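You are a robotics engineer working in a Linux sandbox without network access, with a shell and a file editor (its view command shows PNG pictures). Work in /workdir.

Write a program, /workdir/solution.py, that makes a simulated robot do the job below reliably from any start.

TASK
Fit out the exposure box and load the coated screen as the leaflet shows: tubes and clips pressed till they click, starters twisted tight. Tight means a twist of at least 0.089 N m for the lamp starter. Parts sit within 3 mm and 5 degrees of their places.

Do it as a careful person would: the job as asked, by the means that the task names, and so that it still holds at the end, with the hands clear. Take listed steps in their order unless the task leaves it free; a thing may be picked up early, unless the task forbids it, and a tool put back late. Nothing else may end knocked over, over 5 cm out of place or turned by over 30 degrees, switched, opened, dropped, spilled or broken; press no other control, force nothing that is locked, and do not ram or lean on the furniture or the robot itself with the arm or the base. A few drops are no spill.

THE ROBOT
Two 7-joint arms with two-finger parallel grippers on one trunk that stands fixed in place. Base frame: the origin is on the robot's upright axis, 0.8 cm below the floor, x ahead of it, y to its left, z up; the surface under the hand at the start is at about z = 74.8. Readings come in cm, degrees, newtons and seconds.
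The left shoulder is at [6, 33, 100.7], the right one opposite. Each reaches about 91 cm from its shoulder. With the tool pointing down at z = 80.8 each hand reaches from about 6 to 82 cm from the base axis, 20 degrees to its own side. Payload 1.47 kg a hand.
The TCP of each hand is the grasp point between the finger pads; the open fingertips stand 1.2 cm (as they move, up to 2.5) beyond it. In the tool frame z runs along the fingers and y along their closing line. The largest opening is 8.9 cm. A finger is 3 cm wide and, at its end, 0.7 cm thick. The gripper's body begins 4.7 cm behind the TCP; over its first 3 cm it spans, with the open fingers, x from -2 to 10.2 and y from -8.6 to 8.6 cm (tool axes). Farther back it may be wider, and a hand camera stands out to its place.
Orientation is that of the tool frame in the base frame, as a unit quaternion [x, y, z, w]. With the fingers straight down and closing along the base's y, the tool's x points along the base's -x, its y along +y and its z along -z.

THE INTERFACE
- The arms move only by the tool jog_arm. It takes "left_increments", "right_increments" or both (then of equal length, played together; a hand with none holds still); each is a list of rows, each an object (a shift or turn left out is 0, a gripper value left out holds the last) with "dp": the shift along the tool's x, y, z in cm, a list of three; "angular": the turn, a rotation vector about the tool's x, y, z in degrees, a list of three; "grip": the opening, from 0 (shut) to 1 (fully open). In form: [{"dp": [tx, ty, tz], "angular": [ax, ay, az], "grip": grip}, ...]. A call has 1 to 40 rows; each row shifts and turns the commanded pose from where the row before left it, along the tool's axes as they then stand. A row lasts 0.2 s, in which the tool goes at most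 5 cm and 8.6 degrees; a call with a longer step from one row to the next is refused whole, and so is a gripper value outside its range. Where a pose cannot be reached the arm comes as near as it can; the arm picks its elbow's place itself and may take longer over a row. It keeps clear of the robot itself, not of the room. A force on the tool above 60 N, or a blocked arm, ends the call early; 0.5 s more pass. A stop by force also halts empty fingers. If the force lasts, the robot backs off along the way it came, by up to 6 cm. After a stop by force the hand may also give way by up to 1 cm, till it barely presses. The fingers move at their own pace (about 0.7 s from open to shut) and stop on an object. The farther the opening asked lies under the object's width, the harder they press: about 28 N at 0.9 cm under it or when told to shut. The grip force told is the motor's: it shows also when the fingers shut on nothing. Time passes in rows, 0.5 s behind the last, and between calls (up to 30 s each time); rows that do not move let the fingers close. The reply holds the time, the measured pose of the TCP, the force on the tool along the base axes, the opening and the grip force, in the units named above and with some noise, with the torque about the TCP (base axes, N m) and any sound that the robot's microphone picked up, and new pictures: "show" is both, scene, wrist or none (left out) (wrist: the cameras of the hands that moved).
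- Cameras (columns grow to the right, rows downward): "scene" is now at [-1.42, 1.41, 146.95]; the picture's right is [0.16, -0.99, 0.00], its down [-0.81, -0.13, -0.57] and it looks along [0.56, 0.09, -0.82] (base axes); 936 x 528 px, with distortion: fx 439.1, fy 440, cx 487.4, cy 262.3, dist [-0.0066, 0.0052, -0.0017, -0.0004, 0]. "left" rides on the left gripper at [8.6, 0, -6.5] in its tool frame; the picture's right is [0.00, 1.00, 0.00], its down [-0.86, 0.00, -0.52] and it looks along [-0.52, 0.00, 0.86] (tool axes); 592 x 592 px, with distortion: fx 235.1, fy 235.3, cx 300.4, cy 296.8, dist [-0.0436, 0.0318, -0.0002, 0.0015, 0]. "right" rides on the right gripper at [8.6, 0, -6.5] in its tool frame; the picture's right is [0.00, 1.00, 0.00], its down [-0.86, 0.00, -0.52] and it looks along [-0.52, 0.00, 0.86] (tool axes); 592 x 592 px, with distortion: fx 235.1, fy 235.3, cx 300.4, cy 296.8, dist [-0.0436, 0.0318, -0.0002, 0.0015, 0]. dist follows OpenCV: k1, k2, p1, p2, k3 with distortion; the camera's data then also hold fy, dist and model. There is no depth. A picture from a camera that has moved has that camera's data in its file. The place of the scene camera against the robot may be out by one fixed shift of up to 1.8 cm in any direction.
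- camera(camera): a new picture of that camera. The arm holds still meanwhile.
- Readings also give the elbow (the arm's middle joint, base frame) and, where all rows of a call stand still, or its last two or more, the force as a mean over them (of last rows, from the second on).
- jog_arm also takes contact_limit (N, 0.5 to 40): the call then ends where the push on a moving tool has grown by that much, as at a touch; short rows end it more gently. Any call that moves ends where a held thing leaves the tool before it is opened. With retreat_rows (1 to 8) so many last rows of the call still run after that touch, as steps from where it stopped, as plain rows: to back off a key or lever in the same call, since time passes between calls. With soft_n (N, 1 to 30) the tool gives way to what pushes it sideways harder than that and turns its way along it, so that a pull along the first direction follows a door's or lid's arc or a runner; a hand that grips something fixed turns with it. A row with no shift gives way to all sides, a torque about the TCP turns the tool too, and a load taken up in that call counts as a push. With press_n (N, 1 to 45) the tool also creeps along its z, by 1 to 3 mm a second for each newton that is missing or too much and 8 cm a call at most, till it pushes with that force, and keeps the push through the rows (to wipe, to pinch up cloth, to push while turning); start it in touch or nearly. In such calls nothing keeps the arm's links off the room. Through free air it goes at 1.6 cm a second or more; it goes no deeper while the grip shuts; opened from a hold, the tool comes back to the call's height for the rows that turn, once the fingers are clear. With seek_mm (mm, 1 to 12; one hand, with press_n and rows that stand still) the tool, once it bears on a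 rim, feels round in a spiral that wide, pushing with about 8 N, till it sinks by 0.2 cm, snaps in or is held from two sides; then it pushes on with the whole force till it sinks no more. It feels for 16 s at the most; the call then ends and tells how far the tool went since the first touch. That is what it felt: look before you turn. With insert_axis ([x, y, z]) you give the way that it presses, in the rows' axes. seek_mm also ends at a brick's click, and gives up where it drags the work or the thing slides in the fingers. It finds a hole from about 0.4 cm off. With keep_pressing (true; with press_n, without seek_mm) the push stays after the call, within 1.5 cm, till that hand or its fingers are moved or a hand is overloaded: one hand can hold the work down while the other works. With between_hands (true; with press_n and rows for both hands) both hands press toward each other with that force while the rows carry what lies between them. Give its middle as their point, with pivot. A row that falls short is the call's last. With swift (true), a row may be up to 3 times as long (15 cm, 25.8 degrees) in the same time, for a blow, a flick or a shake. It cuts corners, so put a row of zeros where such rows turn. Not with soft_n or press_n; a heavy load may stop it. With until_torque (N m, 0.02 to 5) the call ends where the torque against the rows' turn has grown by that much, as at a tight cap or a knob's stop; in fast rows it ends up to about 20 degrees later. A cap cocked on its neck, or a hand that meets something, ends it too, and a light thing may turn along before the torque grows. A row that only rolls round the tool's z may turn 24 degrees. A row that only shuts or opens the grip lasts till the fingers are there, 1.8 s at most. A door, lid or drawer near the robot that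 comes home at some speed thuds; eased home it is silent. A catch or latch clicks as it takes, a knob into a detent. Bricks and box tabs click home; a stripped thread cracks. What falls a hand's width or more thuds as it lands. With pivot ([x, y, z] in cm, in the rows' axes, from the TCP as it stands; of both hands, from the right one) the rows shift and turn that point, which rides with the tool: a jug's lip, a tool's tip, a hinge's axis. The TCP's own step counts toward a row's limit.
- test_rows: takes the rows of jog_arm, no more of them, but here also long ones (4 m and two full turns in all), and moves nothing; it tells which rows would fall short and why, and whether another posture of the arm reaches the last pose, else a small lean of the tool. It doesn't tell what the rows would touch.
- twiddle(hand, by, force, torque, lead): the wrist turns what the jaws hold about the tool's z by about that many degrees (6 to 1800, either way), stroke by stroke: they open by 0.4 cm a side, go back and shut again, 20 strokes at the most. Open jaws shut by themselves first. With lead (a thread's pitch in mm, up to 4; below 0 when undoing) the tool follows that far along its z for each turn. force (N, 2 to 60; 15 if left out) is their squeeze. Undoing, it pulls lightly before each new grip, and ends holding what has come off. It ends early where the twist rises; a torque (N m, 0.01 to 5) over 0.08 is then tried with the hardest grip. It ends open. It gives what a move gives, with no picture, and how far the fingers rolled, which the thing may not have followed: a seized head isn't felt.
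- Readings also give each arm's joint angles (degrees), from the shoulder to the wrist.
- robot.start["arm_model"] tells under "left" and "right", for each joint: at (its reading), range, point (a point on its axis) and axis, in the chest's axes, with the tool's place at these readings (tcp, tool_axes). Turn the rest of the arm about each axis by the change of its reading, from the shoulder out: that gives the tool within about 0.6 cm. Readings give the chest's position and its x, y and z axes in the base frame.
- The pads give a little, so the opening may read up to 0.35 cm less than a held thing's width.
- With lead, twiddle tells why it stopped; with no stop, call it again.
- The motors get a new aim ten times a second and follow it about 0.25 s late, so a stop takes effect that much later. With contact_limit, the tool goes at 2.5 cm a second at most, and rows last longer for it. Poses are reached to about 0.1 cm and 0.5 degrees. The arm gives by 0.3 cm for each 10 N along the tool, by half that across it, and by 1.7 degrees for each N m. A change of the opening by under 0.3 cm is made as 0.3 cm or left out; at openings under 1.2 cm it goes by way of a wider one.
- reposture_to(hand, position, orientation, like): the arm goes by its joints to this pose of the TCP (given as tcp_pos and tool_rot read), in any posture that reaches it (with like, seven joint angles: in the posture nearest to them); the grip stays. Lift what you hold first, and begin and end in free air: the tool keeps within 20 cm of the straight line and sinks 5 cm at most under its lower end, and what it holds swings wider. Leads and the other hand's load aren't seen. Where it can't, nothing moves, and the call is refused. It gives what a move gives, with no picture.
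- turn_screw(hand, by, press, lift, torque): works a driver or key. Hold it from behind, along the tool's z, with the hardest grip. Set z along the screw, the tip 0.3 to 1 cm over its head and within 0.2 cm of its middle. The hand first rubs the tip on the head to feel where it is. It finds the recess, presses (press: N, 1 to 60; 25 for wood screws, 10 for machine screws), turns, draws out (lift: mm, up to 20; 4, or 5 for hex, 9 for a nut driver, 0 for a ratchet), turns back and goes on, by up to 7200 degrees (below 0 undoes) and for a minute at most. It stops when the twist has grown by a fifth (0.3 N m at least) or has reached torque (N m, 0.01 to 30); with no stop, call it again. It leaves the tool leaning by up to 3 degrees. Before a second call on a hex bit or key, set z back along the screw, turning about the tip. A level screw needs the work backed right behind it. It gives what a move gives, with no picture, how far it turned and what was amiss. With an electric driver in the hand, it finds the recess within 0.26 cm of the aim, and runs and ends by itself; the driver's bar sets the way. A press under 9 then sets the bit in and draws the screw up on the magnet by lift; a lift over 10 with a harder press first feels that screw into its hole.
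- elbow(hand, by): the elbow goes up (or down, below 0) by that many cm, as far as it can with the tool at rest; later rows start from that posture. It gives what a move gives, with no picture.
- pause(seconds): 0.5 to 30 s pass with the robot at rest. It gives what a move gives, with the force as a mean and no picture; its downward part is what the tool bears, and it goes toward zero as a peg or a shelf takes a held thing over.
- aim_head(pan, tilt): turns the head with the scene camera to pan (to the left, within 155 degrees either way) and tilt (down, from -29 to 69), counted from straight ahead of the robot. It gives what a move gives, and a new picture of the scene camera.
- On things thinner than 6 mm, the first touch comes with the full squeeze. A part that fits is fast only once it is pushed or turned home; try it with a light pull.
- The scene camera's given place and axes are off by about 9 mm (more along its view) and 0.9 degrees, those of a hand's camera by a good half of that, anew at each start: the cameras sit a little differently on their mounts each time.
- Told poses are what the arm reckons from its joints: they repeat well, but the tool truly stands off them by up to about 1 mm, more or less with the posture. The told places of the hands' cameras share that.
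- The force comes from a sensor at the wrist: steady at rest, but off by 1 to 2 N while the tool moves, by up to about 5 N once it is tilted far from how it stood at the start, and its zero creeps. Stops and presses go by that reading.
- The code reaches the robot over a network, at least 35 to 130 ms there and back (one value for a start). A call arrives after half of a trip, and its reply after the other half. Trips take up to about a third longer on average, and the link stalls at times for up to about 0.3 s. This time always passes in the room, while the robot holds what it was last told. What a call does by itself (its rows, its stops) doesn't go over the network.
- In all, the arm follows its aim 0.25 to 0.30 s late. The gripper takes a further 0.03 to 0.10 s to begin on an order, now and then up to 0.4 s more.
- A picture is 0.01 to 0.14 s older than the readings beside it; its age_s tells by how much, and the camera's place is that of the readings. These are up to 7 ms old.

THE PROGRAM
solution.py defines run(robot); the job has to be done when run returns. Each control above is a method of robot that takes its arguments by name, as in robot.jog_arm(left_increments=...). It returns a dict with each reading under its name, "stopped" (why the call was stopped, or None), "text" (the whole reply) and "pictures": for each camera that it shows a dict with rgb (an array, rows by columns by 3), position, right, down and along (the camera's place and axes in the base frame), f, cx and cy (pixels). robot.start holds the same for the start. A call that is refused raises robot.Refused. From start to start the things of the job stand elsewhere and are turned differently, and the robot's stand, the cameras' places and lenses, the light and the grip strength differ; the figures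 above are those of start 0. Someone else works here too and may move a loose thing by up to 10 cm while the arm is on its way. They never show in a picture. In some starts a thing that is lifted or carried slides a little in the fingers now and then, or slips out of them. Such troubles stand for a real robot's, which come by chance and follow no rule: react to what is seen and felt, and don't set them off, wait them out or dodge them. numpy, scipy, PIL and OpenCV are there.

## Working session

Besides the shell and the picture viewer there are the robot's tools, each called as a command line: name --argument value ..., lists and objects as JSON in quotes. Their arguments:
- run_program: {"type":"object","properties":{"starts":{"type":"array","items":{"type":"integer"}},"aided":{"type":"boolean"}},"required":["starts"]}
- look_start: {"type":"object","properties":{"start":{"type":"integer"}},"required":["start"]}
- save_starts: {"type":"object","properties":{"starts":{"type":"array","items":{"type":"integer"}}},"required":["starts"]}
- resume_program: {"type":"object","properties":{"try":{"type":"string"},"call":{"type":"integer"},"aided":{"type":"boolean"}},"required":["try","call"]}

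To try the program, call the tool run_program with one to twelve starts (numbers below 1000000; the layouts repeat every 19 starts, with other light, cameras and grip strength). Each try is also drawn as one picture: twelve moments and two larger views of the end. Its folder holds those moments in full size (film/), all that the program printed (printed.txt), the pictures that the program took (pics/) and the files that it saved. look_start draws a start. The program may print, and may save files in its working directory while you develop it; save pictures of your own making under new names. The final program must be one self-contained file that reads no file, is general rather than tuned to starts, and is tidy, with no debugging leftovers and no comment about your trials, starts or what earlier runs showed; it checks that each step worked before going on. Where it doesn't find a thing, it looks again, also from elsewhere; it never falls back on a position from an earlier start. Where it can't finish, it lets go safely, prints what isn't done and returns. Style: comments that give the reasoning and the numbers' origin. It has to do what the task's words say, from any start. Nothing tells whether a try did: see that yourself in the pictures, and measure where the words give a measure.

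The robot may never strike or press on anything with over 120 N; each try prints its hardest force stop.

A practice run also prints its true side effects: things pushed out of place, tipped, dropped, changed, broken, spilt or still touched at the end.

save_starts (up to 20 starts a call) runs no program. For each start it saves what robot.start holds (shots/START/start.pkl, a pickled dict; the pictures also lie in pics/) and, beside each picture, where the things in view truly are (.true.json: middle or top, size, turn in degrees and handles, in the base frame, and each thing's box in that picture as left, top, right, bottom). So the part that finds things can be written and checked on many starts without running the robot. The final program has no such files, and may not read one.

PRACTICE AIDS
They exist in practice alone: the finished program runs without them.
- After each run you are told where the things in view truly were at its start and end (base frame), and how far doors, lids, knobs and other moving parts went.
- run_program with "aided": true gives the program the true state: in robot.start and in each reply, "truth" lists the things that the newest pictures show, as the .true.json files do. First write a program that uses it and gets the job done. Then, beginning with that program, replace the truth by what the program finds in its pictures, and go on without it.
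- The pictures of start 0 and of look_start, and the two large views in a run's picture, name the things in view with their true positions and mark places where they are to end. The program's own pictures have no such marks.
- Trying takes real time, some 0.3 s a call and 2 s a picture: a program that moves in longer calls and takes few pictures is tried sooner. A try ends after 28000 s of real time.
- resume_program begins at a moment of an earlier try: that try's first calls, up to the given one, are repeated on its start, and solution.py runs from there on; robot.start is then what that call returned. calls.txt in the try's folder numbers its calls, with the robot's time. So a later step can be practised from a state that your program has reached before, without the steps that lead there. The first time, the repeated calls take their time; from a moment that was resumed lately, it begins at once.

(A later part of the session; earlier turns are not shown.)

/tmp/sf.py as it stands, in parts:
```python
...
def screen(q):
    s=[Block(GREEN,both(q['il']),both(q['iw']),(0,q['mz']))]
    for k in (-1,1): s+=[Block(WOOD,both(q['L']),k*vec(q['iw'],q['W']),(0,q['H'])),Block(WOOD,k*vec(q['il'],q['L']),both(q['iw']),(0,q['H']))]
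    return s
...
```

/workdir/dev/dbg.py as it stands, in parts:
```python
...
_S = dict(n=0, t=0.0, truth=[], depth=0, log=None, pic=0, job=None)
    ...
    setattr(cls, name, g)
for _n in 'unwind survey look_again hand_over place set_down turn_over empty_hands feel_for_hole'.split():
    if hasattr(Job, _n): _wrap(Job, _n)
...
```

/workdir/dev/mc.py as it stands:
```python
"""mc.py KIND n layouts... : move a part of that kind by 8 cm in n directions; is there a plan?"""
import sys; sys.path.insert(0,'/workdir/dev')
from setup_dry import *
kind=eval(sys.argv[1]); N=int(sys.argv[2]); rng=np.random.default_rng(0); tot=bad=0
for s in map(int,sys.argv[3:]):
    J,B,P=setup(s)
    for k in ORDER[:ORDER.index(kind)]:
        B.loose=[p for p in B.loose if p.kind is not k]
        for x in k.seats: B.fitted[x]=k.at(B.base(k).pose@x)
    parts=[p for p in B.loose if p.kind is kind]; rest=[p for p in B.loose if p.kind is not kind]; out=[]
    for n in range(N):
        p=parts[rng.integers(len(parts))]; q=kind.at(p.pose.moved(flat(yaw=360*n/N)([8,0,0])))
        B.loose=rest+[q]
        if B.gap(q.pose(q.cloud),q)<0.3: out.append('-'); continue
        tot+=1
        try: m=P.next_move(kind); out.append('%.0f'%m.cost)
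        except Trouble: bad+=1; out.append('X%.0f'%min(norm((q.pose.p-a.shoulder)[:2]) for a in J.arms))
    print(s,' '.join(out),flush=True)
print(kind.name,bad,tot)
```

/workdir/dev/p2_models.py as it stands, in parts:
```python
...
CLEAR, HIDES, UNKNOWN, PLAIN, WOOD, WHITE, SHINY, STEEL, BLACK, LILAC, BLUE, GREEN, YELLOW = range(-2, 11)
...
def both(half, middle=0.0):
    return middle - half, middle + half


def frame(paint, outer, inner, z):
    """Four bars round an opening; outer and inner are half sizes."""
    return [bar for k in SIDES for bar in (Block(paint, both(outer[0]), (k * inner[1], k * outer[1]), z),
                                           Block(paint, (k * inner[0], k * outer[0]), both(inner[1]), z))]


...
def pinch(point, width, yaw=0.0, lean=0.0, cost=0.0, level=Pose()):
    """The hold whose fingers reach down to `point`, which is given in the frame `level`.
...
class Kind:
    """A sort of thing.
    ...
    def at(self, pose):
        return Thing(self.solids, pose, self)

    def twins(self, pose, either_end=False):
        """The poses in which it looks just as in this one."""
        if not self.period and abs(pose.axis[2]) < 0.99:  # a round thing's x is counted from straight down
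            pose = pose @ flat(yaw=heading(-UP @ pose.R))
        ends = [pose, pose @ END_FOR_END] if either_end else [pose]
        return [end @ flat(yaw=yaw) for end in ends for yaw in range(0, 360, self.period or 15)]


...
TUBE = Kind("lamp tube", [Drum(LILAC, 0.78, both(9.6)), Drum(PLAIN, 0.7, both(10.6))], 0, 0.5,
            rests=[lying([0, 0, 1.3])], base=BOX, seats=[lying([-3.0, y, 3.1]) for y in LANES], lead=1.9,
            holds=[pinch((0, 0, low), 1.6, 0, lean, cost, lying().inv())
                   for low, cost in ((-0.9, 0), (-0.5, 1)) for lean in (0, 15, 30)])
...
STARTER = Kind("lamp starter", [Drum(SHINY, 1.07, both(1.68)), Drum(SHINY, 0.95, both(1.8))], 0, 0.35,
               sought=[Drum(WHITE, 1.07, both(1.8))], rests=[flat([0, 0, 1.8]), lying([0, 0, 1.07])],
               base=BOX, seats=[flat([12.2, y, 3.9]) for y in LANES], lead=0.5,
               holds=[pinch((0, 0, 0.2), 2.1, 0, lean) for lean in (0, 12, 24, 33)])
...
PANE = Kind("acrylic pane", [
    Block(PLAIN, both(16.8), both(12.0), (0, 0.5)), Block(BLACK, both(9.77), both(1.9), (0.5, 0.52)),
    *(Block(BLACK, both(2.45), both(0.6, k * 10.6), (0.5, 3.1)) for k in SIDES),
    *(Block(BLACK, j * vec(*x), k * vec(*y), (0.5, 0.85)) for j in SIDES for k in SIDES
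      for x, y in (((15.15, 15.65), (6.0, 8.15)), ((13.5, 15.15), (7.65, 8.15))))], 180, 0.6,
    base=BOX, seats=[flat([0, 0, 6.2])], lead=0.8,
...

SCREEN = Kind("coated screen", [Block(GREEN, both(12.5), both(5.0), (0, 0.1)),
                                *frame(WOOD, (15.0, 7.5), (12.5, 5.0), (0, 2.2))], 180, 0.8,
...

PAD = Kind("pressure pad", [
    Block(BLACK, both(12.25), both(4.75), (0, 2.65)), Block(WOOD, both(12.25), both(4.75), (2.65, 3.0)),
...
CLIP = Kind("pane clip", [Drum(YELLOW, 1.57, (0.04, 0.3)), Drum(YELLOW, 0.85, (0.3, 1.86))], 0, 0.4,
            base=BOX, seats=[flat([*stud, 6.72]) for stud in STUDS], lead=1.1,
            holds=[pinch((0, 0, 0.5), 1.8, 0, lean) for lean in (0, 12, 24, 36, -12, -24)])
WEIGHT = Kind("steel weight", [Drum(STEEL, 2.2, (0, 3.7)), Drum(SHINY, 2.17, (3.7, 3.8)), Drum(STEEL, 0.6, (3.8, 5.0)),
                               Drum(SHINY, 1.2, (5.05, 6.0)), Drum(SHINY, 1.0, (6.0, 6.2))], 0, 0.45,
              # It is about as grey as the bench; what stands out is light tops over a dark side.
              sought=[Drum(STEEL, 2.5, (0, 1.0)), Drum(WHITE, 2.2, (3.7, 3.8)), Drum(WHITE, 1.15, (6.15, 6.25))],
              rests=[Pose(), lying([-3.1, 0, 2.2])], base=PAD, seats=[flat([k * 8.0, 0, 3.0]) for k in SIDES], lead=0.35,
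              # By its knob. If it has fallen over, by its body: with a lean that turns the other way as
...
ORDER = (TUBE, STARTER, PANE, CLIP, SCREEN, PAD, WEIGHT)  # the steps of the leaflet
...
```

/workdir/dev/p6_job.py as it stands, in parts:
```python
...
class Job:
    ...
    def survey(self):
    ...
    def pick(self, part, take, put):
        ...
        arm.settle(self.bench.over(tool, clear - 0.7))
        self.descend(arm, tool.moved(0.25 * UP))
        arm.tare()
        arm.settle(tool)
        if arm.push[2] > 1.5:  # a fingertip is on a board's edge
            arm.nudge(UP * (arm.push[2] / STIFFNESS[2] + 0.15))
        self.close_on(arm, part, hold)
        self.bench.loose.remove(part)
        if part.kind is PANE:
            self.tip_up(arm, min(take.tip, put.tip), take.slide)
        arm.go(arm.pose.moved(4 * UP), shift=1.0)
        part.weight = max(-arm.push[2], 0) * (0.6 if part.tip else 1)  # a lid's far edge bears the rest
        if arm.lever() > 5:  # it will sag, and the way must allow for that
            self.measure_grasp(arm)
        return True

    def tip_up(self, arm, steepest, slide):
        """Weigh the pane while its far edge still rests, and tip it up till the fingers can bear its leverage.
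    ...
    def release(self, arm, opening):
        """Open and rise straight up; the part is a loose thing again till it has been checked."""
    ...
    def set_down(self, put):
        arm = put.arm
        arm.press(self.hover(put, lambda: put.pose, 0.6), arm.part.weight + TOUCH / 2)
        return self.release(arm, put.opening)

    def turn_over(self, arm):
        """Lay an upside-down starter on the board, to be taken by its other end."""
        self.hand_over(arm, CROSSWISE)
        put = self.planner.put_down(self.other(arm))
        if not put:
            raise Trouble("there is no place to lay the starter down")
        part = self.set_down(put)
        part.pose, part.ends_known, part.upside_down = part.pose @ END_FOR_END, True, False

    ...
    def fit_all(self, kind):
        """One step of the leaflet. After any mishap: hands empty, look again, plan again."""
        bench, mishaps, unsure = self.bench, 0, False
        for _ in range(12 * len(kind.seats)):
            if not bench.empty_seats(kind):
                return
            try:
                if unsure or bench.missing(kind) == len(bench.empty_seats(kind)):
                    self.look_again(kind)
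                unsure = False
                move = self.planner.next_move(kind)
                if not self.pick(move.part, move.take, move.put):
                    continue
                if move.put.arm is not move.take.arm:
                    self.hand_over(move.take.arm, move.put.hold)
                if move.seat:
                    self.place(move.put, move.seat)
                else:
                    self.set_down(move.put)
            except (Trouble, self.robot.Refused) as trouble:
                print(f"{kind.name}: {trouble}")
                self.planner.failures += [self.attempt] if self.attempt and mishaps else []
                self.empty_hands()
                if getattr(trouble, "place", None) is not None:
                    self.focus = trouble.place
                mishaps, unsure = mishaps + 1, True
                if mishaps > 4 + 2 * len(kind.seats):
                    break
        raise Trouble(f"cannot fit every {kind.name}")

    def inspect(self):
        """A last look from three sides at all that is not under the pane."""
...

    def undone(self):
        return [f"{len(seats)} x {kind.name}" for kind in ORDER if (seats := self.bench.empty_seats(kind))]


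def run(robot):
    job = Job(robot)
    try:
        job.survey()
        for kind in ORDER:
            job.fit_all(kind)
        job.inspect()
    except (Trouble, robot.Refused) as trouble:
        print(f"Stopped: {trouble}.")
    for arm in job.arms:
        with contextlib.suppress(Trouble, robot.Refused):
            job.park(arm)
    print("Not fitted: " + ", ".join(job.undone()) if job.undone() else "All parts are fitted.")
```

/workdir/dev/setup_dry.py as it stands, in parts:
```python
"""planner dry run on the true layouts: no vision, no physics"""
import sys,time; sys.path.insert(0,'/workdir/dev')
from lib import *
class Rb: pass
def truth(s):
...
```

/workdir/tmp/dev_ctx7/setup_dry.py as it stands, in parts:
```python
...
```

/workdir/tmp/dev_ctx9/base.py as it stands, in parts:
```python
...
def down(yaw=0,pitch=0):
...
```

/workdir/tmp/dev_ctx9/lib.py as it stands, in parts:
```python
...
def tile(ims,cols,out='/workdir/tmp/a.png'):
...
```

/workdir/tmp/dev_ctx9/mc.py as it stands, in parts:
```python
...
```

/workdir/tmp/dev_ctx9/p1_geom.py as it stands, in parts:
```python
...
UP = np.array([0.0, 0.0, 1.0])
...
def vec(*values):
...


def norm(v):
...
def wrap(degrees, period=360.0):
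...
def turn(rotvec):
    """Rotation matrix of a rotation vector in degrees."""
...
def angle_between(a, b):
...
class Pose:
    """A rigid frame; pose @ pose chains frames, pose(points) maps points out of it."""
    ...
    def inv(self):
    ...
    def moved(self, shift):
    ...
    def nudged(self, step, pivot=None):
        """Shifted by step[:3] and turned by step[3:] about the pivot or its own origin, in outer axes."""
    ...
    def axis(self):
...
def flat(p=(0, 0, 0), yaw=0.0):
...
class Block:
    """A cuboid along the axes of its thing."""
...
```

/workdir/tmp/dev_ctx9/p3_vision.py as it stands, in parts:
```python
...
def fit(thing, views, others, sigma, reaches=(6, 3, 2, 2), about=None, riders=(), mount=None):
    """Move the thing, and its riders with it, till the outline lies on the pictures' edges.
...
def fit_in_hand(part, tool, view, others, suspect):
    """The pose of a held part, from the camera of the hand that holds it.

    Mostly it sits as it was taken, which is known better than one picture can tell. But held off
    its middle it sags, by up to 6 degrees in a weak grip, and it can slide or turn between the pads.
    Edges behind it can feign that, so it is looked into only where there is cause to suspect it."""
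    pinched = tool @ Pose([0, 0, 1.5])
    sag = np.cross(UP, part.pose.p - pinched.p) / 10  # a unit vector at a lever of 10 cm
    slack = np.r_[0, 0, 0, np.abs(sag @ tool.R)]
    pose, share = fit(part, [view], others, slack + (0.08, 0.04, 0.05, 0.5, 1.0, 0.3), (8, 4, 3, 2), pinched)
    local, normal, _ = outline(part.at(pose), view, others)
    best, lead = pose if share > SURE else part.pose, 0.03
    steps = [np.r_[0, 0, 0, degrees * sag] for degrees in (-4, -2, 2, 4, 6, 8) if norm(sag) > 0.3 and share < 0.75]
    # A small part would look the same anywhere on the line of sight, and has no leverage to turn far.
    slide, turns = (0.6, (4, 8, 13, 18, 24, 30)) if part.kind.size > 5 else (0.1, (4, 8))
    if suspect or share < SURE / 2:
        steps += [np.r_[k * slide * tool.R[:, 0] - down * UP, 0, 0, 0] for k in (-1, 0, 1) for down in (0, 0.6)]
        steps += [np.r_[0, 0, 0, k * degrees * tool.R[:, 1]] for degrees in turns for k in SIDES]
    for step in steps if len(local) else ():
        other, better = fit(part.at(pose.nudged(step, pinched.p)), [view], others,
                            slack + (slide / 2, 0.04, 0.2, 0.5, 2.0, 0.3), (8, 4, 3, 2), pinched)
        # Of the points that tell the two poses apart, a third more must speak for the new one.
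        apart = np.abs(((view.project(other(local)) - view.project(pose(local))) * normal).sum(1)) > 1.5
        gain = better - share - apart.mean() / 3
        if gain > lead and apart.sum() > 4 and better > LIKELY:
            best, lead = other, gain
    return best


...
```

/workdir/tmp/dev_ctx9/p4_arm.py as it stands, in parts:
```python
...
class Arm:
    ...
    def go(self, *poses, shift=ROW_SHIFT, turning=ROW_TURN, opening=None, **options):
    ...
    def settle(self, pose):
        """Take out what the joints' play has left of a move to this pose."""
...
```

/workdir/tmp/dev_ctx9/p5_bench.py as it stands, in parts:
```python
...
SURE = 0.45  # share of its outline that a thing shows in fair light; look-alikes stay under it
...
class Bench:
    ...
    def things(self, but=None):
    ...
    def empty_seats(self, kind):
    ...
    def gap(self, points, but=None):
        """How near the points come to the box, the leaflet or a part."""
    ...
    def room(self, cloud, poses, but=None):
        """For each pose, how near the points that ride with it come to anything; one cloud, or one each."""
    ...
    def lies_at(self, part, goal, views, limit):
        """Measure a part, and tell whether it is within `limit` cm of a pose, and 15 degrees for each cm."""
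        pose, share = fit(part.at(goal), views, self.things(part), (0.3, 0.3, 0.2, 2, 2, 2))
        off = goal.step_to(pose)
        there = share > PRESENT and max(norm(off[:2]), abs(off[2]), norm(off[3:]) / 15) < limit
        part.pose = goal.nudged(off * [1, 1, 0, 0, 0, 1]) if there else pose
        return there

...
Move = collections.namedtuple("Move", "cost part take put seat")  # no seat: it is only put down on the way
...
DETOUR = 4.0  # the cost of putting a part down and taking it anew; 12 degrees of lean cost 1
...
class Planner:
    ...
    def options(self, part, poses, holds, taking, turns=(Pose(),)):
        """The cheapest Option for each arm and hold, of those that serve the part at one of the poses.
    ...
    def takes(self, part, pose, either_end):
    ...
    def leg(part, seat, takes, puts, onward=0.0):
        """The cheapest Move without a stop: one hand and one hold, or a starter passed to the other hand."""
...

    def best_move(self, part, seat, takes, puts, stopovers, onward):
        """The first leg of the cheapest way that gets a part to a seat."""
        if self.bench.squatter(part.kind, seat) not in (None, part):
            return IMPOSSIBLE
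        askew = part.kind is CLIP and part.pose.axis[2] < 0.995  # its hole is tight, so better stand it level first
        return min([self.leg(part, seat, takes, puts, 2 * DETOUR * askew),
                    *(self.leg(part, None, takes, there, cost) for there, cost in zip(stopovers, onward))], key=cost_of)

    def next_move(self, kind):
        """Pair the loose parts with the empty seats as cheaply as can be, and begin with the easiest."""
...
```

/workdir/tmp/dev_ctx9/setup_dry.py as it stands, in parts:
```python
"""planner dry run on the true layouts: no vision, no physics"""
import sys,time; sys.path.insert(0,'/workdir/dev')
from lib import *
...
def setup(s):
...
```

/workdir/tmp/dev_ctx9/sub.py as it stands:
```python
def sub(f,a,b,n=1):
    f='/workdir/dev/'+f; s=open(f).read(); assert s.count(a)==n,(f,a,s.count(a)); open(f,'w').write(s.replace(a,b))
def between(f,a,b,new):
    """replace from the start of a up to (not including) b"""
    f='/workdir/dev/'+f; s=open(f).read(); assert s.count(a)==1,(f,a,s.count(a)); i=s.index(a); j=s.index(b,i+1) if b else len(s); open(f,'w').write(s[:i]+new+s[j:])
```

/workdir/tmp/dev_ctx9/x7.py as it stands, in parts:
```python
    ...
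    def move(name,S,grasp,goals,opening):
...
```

```bash
cd /workdir && export OMP_NUM_THREADS=1 OPENBLAS_NUM_THREADS=1 && cat dev/x2.py; python3 - <<'E'
import sys; sys.path.insert(0,'dev')
from sub import *
sub('p5_bench.py','''        pose, share = fit(part.at(goal), views, self.things(part), (0.3, 0.3, 0.2, 2, 2, 2))
''','''        starts = [goal]
        if part.kind is WEIGHT:  # with its foot on the ring it leans back by 8 degrees, so its knob looks right
            starts += [goal.nudged(np.r_[0.25 * UP, flat(yaw=yaw)([8, 0, 0])], goal(5 * UP)) for yaw in range(0, 360, 60)]
        fits = [fit(part.at(start), views, self.things(part), (0.3, 0.3, 0.2, 2, 2, 2)) for start in starts]
        pose, share = max(fits, key=lambda result: result[1] + 0.08 * (result is fits[0]))
''')
sub('p3_vision.py','''    if suspect or share < SURE / 2:
''','''    if suspect or (share < SURE / 2 and part.kind is not WEIGHT):  # dark steel never shows well in the hand's shade
''')
sub('p6_job.py','''    def undone(self):''','''    def do_all(self):
        self.survey()
        for kind in ORDER:
            self.fit_all(kind)
        self.inspect()
        for _ in range(2):
            if self.bench.empty_seats(WEIGHT):  # that one leans shows only from the side
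                self.fit_all(WEIGHT)
                self.inspect()

    def undone(self):''')
sub('p6_job.py','''        job.survey()
        for kind in ORDER:
            job.fit_all(kind)
        job.inspect()
''','''        job.do_all()
''')
between('p2_models.py','''SCREEN = Kind(''','''PAD = Kind(''','''def bar_holds(places, along, cost):
    return [pinch((x, y, 0.5), 2.5, along + back, lean, cost)
            for x, y in places for back in (0, 180) for lean in (0, 15, 30, 42)]


# A heavy screen prises the fingers open, unless they hold the middle of a long bar.
SCREEN = Kind("coated screen", [Block(GREEN, both(12.5), both(5.0), (0, 0.1)),
                                *frame(WOOD, (15.0, 7.5), (12.5, 5.0), (0, 2.2))], 180, 0.8,
              base=PANE, seats=[flat([0, 0, 0.5])], lead=0.6,
              holds=[*bar_holds([(0, 6.25)], 0, 0), *bar_holds([(7, 6.25), (-7, 6.25)], 0, 6),
                     *bar_holds([(13.75, 0)], 90, 8)])
# Where that is out of reach, it is first swung nearer by a short bar, while its other end stays down.
DRAGGING = bar_holds([(13.75, 0)], 90, 0) + bar_holds([(13.75, 2.6), (13.75, -2.6)], 90, 1)


def swung(degrees, raised=0.0):
    """The screen turned about its far end, and tipped up about it."""
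    return Pose([-15, 0, 0], turn([0, 0, degrees]) @ turn([0, -raised, 0])) @ Pose([15, 0, 0])


''')
sub('p5_bench.py','''    def best_move(self, part, seat''','''    def drags(self, screen, puts):
        """The Moves that swing the screen round on the bench, where there is room for that."""
        for pose, angle in itertools.product(SCREEN.twins(screen.pose), (-60, -45, -30, -15, 15, 30, 45, 60)):
            turns = [swung(angle * k / 4) for k in range(5)]
            if all(self.bench.gap((pose @ turned)(screen.cloud), screen) > 0.5 for turned in turns[1:]):
                for take in self.options(screen, [pose], DRAGGING, True, turns).values():
                    put = take._replace(pose=pose @ turns[-1])
                    onward = self.leg(None, None, self.takes(screen, put.pose, False), puts).cost
                    yield Move(take.cost + DETOUR + onward, screen, take, put, None)

    def best_move(self, part, seat''')
sub('p5_bench.py','''        return min([self.leg(part, seat, takes, puts, 2 * DETOUR * askew),
                    *(self.leg(part, None, takes, there, cost) for there, cost in zip(stopovers, onward))], key=cost_of)
''','''        moves = [self.leg(part, seat, takes, puts, 2 * DETOUR * askew),
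                 *(self.leg(part, None, takes, there, cost) for there, cost in zip(stopovers, onward))]
        if part.kind is SCREEN and moves[0].cost > 1.5 * DETOUR and part.pose.axis[2] > 0.99:
            moves += self.drags(part, puts)
        return min(moves, key=cost_of)
''')
sub('p6_job.py','''        if part.kind is PANE:
            self.tip_up(''','''        if hold in DRAGGING:
            return True
        if part.kind is PANE:
            self.tip_up(''')
sub('p6_job.py','''    def turn_over(self, arm):''','''    def drag(self, put):
        """Swing the screen round, with the held end 1.3 cm up so that it passes over a board's edge."""
        arm, start = put.arm, put.arm.part.pose
        self.focus = put.pose.p
        turns = [swung(angle, 2.5) for angle in np.linspace(0, wrap(put.pose.yaw - start.yaw), 12)]
        arm.go(start @ turns[0] @ arm.grasp.inv(), shift=0.5)
        arm.go(*(start @ turned @ arm.grasp.inv() for turned in turns[1:]), contact_limit=6)
        arm.go(arm.part.pose @ swung(0, -2.2) @ arm.grasp.inv(), shift=0.3, contact_limit=6)
        self.release(arm, put.opening)

    def turn_over(self, arm):''')
sub('p6_job.py','''                else:
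                    self.set_down(move.put)''','''                elif move.put.hold in DRAGGING:
                    self.drag(move.put)
                else:
                    self.set_down(move.put)''')
E
cat > dev/tscreen.py <<'E'
import sys; sys.path.insert(0,'/workdir/dev')
from setup_dry import *
kind=SCREEN
for s in range(19):
    J,B,P=setup(s)
    for k in ORDER[:ORDER.index(kind)]:
        B.loose=[p for p in B.loose if p.kind is not k]
        for x in k.seats: B.fitted[x]=k.at(B.base(k).pose@x)
    p=[p for p in B.loose if p.kind is kind][0]; o=[]
    for k in range(4):
        t0=time.time(); m=P.next_move(kind)
        o.append('%s c%.1f lean%.0f %s %.0f %s (%.1fs)'%(m.take.hold.tool([0,0,1.5]).round()[:2],m.cost,angle_between((m.take.pose@m.take.hold.tool).axis,-UP),'seat' if m.seat else 'drag' if m.put.hold in DRAGGING else 'stop',wrap(m.put.pose.yaw-m.take.pose.yaw),m.put.pose.p[:2].round(),time.time()-t0))
        if m.seat: break
        p.pose=m.put.pose
    print(s,' | '.join(o))
E
python3 dev/tscreen.py
```

```text
# experiment: skip the first steps, always tip
_fa2 = Job.fit_all
Job.fit_all = lambda s, kind: None if kind in (TUBE, STARTER, CLIP) else _fa2(s, kind)
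def _tu(self, arm, steepest):
    part, level = arm.part, arm.part.pose
    arm.nudge(0.8 * UP)
    about_edge = 100 * arm.moment + np.cross(arm.pose.p - level(HINGE * LEVEL), arm.push)
    print('PANE %.1f N squeeze %.1f steepest %d' % (about_edge @ level.R[:, 0] / HINGE[1], arm.squeeze, steepest))
    part.tip = steepest
    if part.tip: self.tip(arm, level, part.tip)
Job.tip_up = _tu
0 [0. 6.] c1.2 lean0 seat -46 [46. 22.] (0.2s)
1 [0. 6.] c4.1 lean15 seat -155 [49. 21.] (0.2s)
2 [14.  0.] c21.4 lean30 seat -86 [63. 26.] (8.0s)
3 [14.  0.] c12.9 lean30 drag -45 [79. 59.] (6.8s) | [0. 6.] c5.0 lean15 seat -59 [62. 15.] (0.2s)
4 [14. -2.] c8.3 lean15 drag -45 [75. 38.] (6.2s) | [0. 6.] c1.3 lean0 seat -48 [62. -2.] (0.2s)
5 [14.  0.] c22.1 lean30 seat -83 [60. 11.] (7.9s)
6 [0. 6.] c7.9 lean30 seat -150 [55. 22.] (4.3s)
7 [0. 6.] c1.7 lean0 seat 177 [56. 11.] (0.2s)
8 [0. 6.] c1.7 lean0 seat -30 [51. 18.] (0.2s)
9 [0. 6.] c1.7 lean0 seat -35 [50. 25.] (0.2s)
10 [-0.  6.] c4.0 lean15 seat -94 [52. 26.] (0.2s)
11 [0. 6.] c1.6 lean0 seat 179 [47. 27.] (0.3s)
12 [-0.  6.] c3.8 lean15 seat 6 [55.  1.] (0.2s)
13 [0. 6.] c3.4 lean0 seat 170 [62.  9.] (0.2s)
14 [-0.  6.] c7.4 lean30 seat -71 [58. 33.] (5.1s)
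15 [0. 6.] c1.5 lean0 seat -92 [59. 12.] (0.2s)
16 [0. 6.] c1.4 lean0 seat -97 [46. 29.] (0.2s)
17 [0. 6.] c1.4 lean0 seat -73 [53. 25.] (0.3s)
18 [0. 6.] c1.7 lean0 seat 165 [51. 24.] (0.2s)
```

```bash
cd /workdir && export OMP_NUM_THREADS=1 OPENBLAS_NUM_THREADS=1 && python3 - <<'E'
import sys; sys.path.insert(0,'/workdir/dev')
from setup_dry import *
kind=SCREEN; ims=[]
for s in (2,3,4,5,6,14):
    J,B,P=setup(s)
    for k in ORDER[:ORDER.index(kind)]:
        B.loose=[p for p in B.loose if p.kind is not k]
        for x in k.seats: B.fitted[x]=k.at(B.base(k).pose@x)
    p=[p for p in B.loose if p.kind is kind][0]
    im=np.full((400,400,3),255,np.uint8)
    px=lambda q:(int(360-4*q[1]),int(420-4*q[0]))
    for t in B.things():
        if t.kind:
            cv2.polylines(im,[cv2.convexHull(np.array([px(q) for q in t.pose(t.cloud)]))],True,(0,0,0),1)
    cv2.circle(im,px(J.arms[0].shoulder),3,(0,0,255)); cv2.circle(im,px(J.arms[0].shoulder),4*77,(0,0,255)); cv2.putText(im,str(s),(5,15),0,.5,(0,0,0)); ims.append(im)
    puts=P.puts(kind,kind.seats[0])
    if s in (2,5):
      for pose, angle in itertools.product(SCREEN.twins(p.pose), (-60, -45, -30, -15, 15, 30, 45, 60)):
        turns = [swung(angle * k / 4) for k in range(5)]
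        o=P.options(p,[pose],DRAGGING,True,turns)
        print(s,round(pose.yaw),angle,[round(float(B.gap((pose @ t)(p.cloud), p)),1) for t in turns],len(o),P.leg(None, None, P.takes(p, pose@turns[-1], False), puts).cost)
tile(ims,3)
E
```

```text
2 -104 -60 [5.8, 11.5, 13.2, 16.9, 22.4] 0 16.233605957535303
2 -104 -45 [5.8, 9.8, 12.1, 14.0, 16.9] 5 16.042895902229816
2 -104 -30 [5.8, 8.1, 11.5, 12.1, 13.2] 5 16.09913814187999
2 -104 -15 [5.8, 6.7, 8.1, 9.8, 11.5] 5 16.44312274201592
2 -104 15 [5.8, 5.7, 6.2, 6.5, 6.6] 0 1000.0
2 -104 30 [5.8, 6.2, 6.6, 6.5, 5.7] 0 1000.0
2 -104 45 [5.8, 6.5, 6.5, 6.0, 9.0] 0 1000.0
2 -104 60 [5.8, 6.6, 5.7, 9.0, 16.0] 0 1000.0
2 76 -60 [5.8, 4.4, 4.1, 3.4, 2.4] 0 1000.0
2 76 -45 [5.8, 4.7, 4.1, 4.2, 3.4] 0 1000.0
2 76 -30 [5.8, 5.0, 4.4, 4.1, 4.1] 0 1000.0
2 76 -15 [5.8, 5.4, 5.0, 4.7, 4.4] 0 23.575557679882913
2 76 15 [5.8, 6.3, 6.7, 7.2, 7.7] 0 22.639999000003712
2 76 30 [5.8, 6.7, 7.7, 8.7, 9.1] 0 23.106173180256413
2 76 45 [5.8, 7.2, 8.7, 8.6, 7.4] 0 1.7724002785510642
2 76 60 [5.8, 7.7, 9.1, 7.4, 6.1] 0 1.4222603268172551
5 -110 -60 [9.1, 11.5, 17.2, 21.5, 27.2] 0 16.102284274356073
5 -110 -45 [9.1, 10.2, 14.7, 18.0, 21.5] 5 16.120636395202858
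5 -110 -30 [9.1, 9.3, 11.5, 14.7, 17.2] 5 16.604216746262864
5 -110 -15 [9.1, 8.9, 9.3, 10.2, 11.5] 5 17.34441060212599
5 -110 15 [9.1, 9.5, 9.8, 9.9, 9.8] 0 1000.0
5 -110 30 [9.1, 9.8, 9.8, 9.0, 9.3] 0 1000.0
5 -110 45 [9.1, 9.9, 9.0, 9.9, 13.6] 0 1000.0
5 -110 60 [9.1, 9.8, 9.3, 13.6, 20.6] 0 1000.0
5 70 -60 [9.1, 7.2, 5.5, 4.4, 4.6] 0 1000.0
5 70 -45 [9.1, 7.7, 6.3, 5.1, 4.4] 0 1000.0
5 70 -30 [9.1, 8.1, 7.2, 6.3, 5.5] 0 1000.0
5 70 -15 [9.1, 8.6, 8.1, 7.7, 7.2] 0 23.906689672469437
5 70 15 [9.1, 9.6, 10.0, 10.4, 10.8] 0 22.49552438013292
5 70 30 [9.1, 10.0, 10.8, 11.3, 11.7] 0 22.120728733745413
5 70 45 [9.1, 10.4, 11.3, 11.8, 11.5] 0 1.8900988942411137
5 70 60 [9.1, 10.8, 11.7, 11.5, 10.1] 0 1.4467747958573163
```

View /workdir/tmp/a.png

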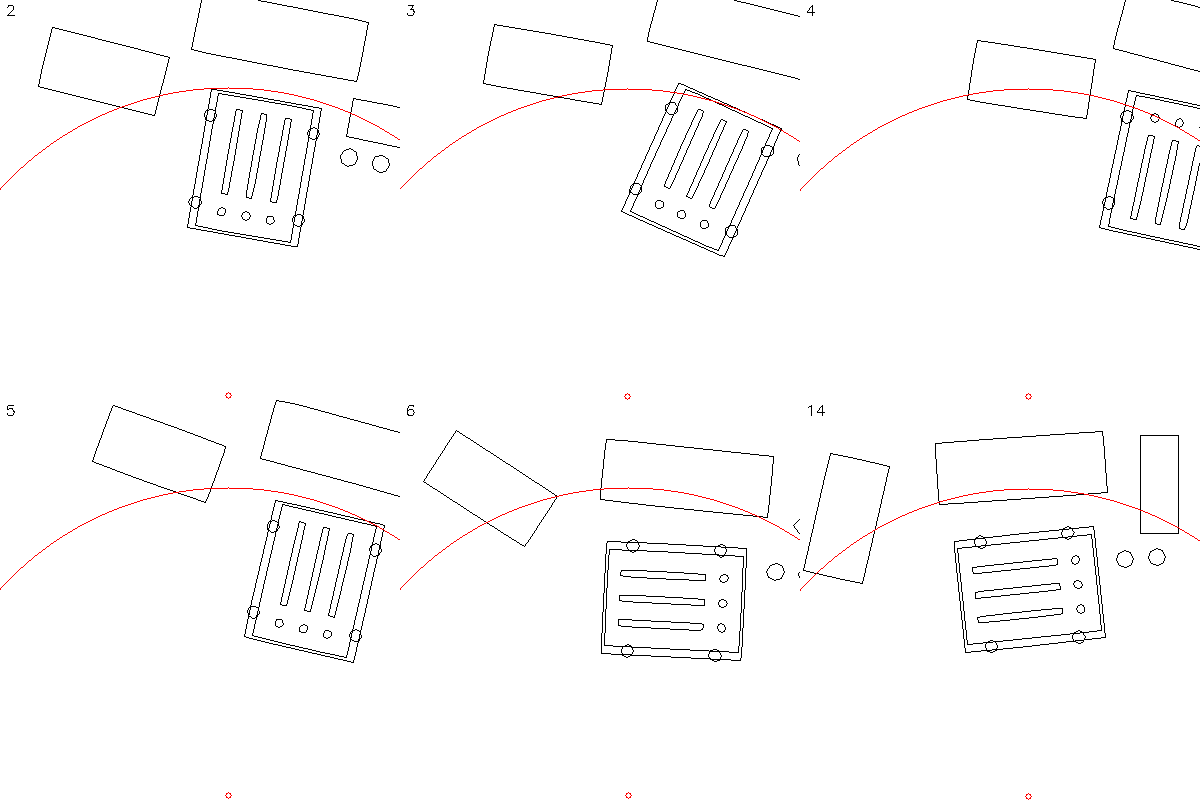

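```bash
cd /workdir && export OMP_NUM_THREADS=1 OPENBLAS_NUM_THREADS=1 && python3 - <<'E'
import sys; sys.path.insert(0,'dev')
from sub import *
between('p5_bench.py','''    def drags(self''','''    def best_move(''','''    def drags(self, screen, puts):
        """The Moves that swing the screen round on the bench and then pull it lengthwise, where there is room."""
        for pose, angle, pull in itertools.product(SCREEN.twins(screen.pose), range(-60, 61, 15), (0, 8, 16)):
            turns = [swung(angle * k / 4) for k in range(5)] + [swung(angle) @ Pose([pull, 0, 0])]
            if all(self.bench.gap((pose @ turned)(screen.cloud), screen) > 0.5 for turned in turns[1:]):
                takes = self.options(screen, [pose], DRAGGING, True, turns).values()
                if takes:
                    take = min(takes, key=cost_of)
                    put = take._replace(pose=pose @ turns[-1])
                    onward = self.leg(None, None, self.takes(screen, put.pose, False), puts).cost
                    yield Move(take.cost + DETOUR + pull / 20 + onward, screen, take, put, None)

''')
between('p6_job.py','''    def drag(self''','''    def turn_over(''','''    def drag(self, put):
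        """Bring the screen nearer, with the held end 1.3 cm up so that it passes over a board's edge."""
        arm, start = put.arm, put.arm.part.pose
        self.focus = put.pose.p
        way = [start @ swung(angle) for angle in np.linspace(0, wrap(put.pose.yaw - start.yaw), 12)] + [put.pose]
        first, *others = (pose @ swung(0, 2.5) @ arm.grasp.inv() for pose in way)
        arm.go(first, shift=0.5)
        arm.go(*others, contact_limit=6)
        arm.go(arm.part.pose @ swung(0, -2.2) @ arm.grasp.inv(), shift=0.3, contact_limit=6)
        self.release(arm, put.opening)

''')
between('p2_models.py','''def bar_holds(''','''def swung(''','''def bar_holds(places, along, cost):
    """Holds on a bar of the screen: the first place is its middle, the others cost more."""
    return [pinch((x, y, 0.5), 2.5, along + back, lean, cost + norm(vec(x, y) - places[0]) ** 2 / 8)
            for x, y in places for back in (0, 180) for lean in (0, 15, 30, 42)]


LONG_BAR, SHORT_BAR = [(x, 6.25) for x in (0, 7, -7)], [(13.75, y) for y in (0, 2.4, -2.4)]
# A heavy screen prises the fingers open, unless they hold the middle of a long bar.
SCREEN = Kind("coated screen", [Block(GREEN, both(12.5), both(5.0), (0, 0.1)),
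                                *frame(WOOD, (15.0, 7.5), (12.5, 5.0), (0, 2.2))], 180, 0.8,
              base=PANE, seats=[flat([0, 0, 0.5])], lead=0.6,
              holds=bar_holds(LONG_BAR, 0, 0) + bar_holds(SHORT_BAR, 90, 8))
# Where that is out of reach, it is first dragged nearer by a short bar, while its other end stays down.
DRAGGING = bar_holds(SHORT_BAR, 90, 0)


''')
E
python3 dev/tscreen.py | grep -E "^(2|3|4|5|6|14) "
```

```text
2 [14.  0.] c8.8 lean30 drag -45 [64. 63.] (17.7s) | [0. 6.] c1.2 lean0 seat -41 [63. 26.] (0.3s)
3 [14.  0.] c9.3 lean30 drag -60 [70. 60.] (20.3s) | [0. 6.] c1.2 lean0 seat -44 [62. 15.] (0.3s)
4 [14. -2.] c8.0 lean15 drag -45 [75. 38.] (18.3s) | [0. 6.] c1.3 lean0 seat -48 [62. -2.] (0.3s)
5 [14.  0.] c9.5 lean30 drag -45 [69. 51.] (18.3s) | [0. 6.] c1.2 lean0 seat -38 [60. 11.] (0.3s)
6 [14.  0.] c7.8 lean15 drag -15 [68. 59.] (9.5s) | [0. 6.] c1.5 lean0 seat -135 [55. 22.] (0.3s)
14 [-0.  6.] c7.4 lean30 seat -71 [58. 33.] (8.8s)
```

```bash
cd /workdir && export OMP_NUM_THREADS=1 OPENBLAS_NUM_THREADS=1 && python3 - <<'E'
import sys; sys.path.insert(0,'dev')
from sub import *
sub('p5_bench.py','range(-60, 61, 15), (0, 8, 16)):','(-45, -22, 0, 22, 45), (4, 15)):')
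sub('p5_bench.py','take.cost + DETOUR + pull / 20 + onward','take.cost + DETOUR + onward')
E
python3 dev/tscreen.py | grep -E "^(2|3|4|5|6|14) " & python3 dev/mc.py SCREEN 8 2 4 5 13; wait
cat > dev/x2.py <<'E'

# experiment: skip the first steps; aim the first try of the second weight off
_fa2 = Job.fit_all
Job.fit_all = lambda s, kind: None if kind in (TUBE, STARTER, CLIP) else _fa2(s, kind)
_li = Job.lay_in
def _lay(s, arm, tool):
    if arm.part.kind is WEIGHT and len(s.bench.empty_seats(WEIGHT)) == 1 and not _S.get('off'):
        _S['off'] = 1; tool = tool.moved(flat(yaw=_S['n'] * 77)([0.65, 0, 0])); arm.settle(Pose([*tool.p[:2], arm.pose.p[2]], arm.pose.R))
    return _li(s, arm, tool)
Job.lay_in = _lay
E
python3 - <<'E'
import sys; sys.path.insert(0,'/workdir/dev')
from sub import *
sub('dbg.py',"for _n in 'unwind survey","for _n in 'drag unwind survey")
E
dev/build.sh "dev/dbg.py dev/x2.py"
```

```text
2 X94 X94 11 8 6 7 15 10
2 [14.  0.] c8.0 lean30 drag -45 [65. 63.] (7.3s) | [0. 6.] c1.2 lean0 seat -41 [63. 26.] (0.3s)
3 [14.  0.] c9.1 lean30 drag -45 [67. 51.] (8.7s) | [0. 6.] c1.3 lean0 seat -59 [62. 15.] (0.3s)
4 [14. -2.] c8.2 lean15 drag -45 [72. 36.] (8.8s) | [0. 6.] c1.3 lean0 seat -48 [62. -2.] (0.4s)
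5 [14.  0.] c8.7 lean30 drag -45 [69. 52.] (8.9s) | [0. 6.] c1.2 lean0 seat -38 [60. 11.] (0.3s)
6 [14.  0.] c7.0 lean15 drag -22 [66. 63.] (4.8s) | [0. 6.] c1.5 lean0 seat -128 [55. 22.] (0.4s)
14 [14. -0.] c7.1 lean15 drag 0 [61. 82.] (4.0s) | [0. 6.] c1.6 lean0 seat -71 [58. 33.] (0.3s)
4 X87 10 8 2 2 2 22 -
5 X95 X94 9 7 6 7 9 12
13 26 10 7 2 2 2 - 27
coated screen 5 30
2063 solution.py
```

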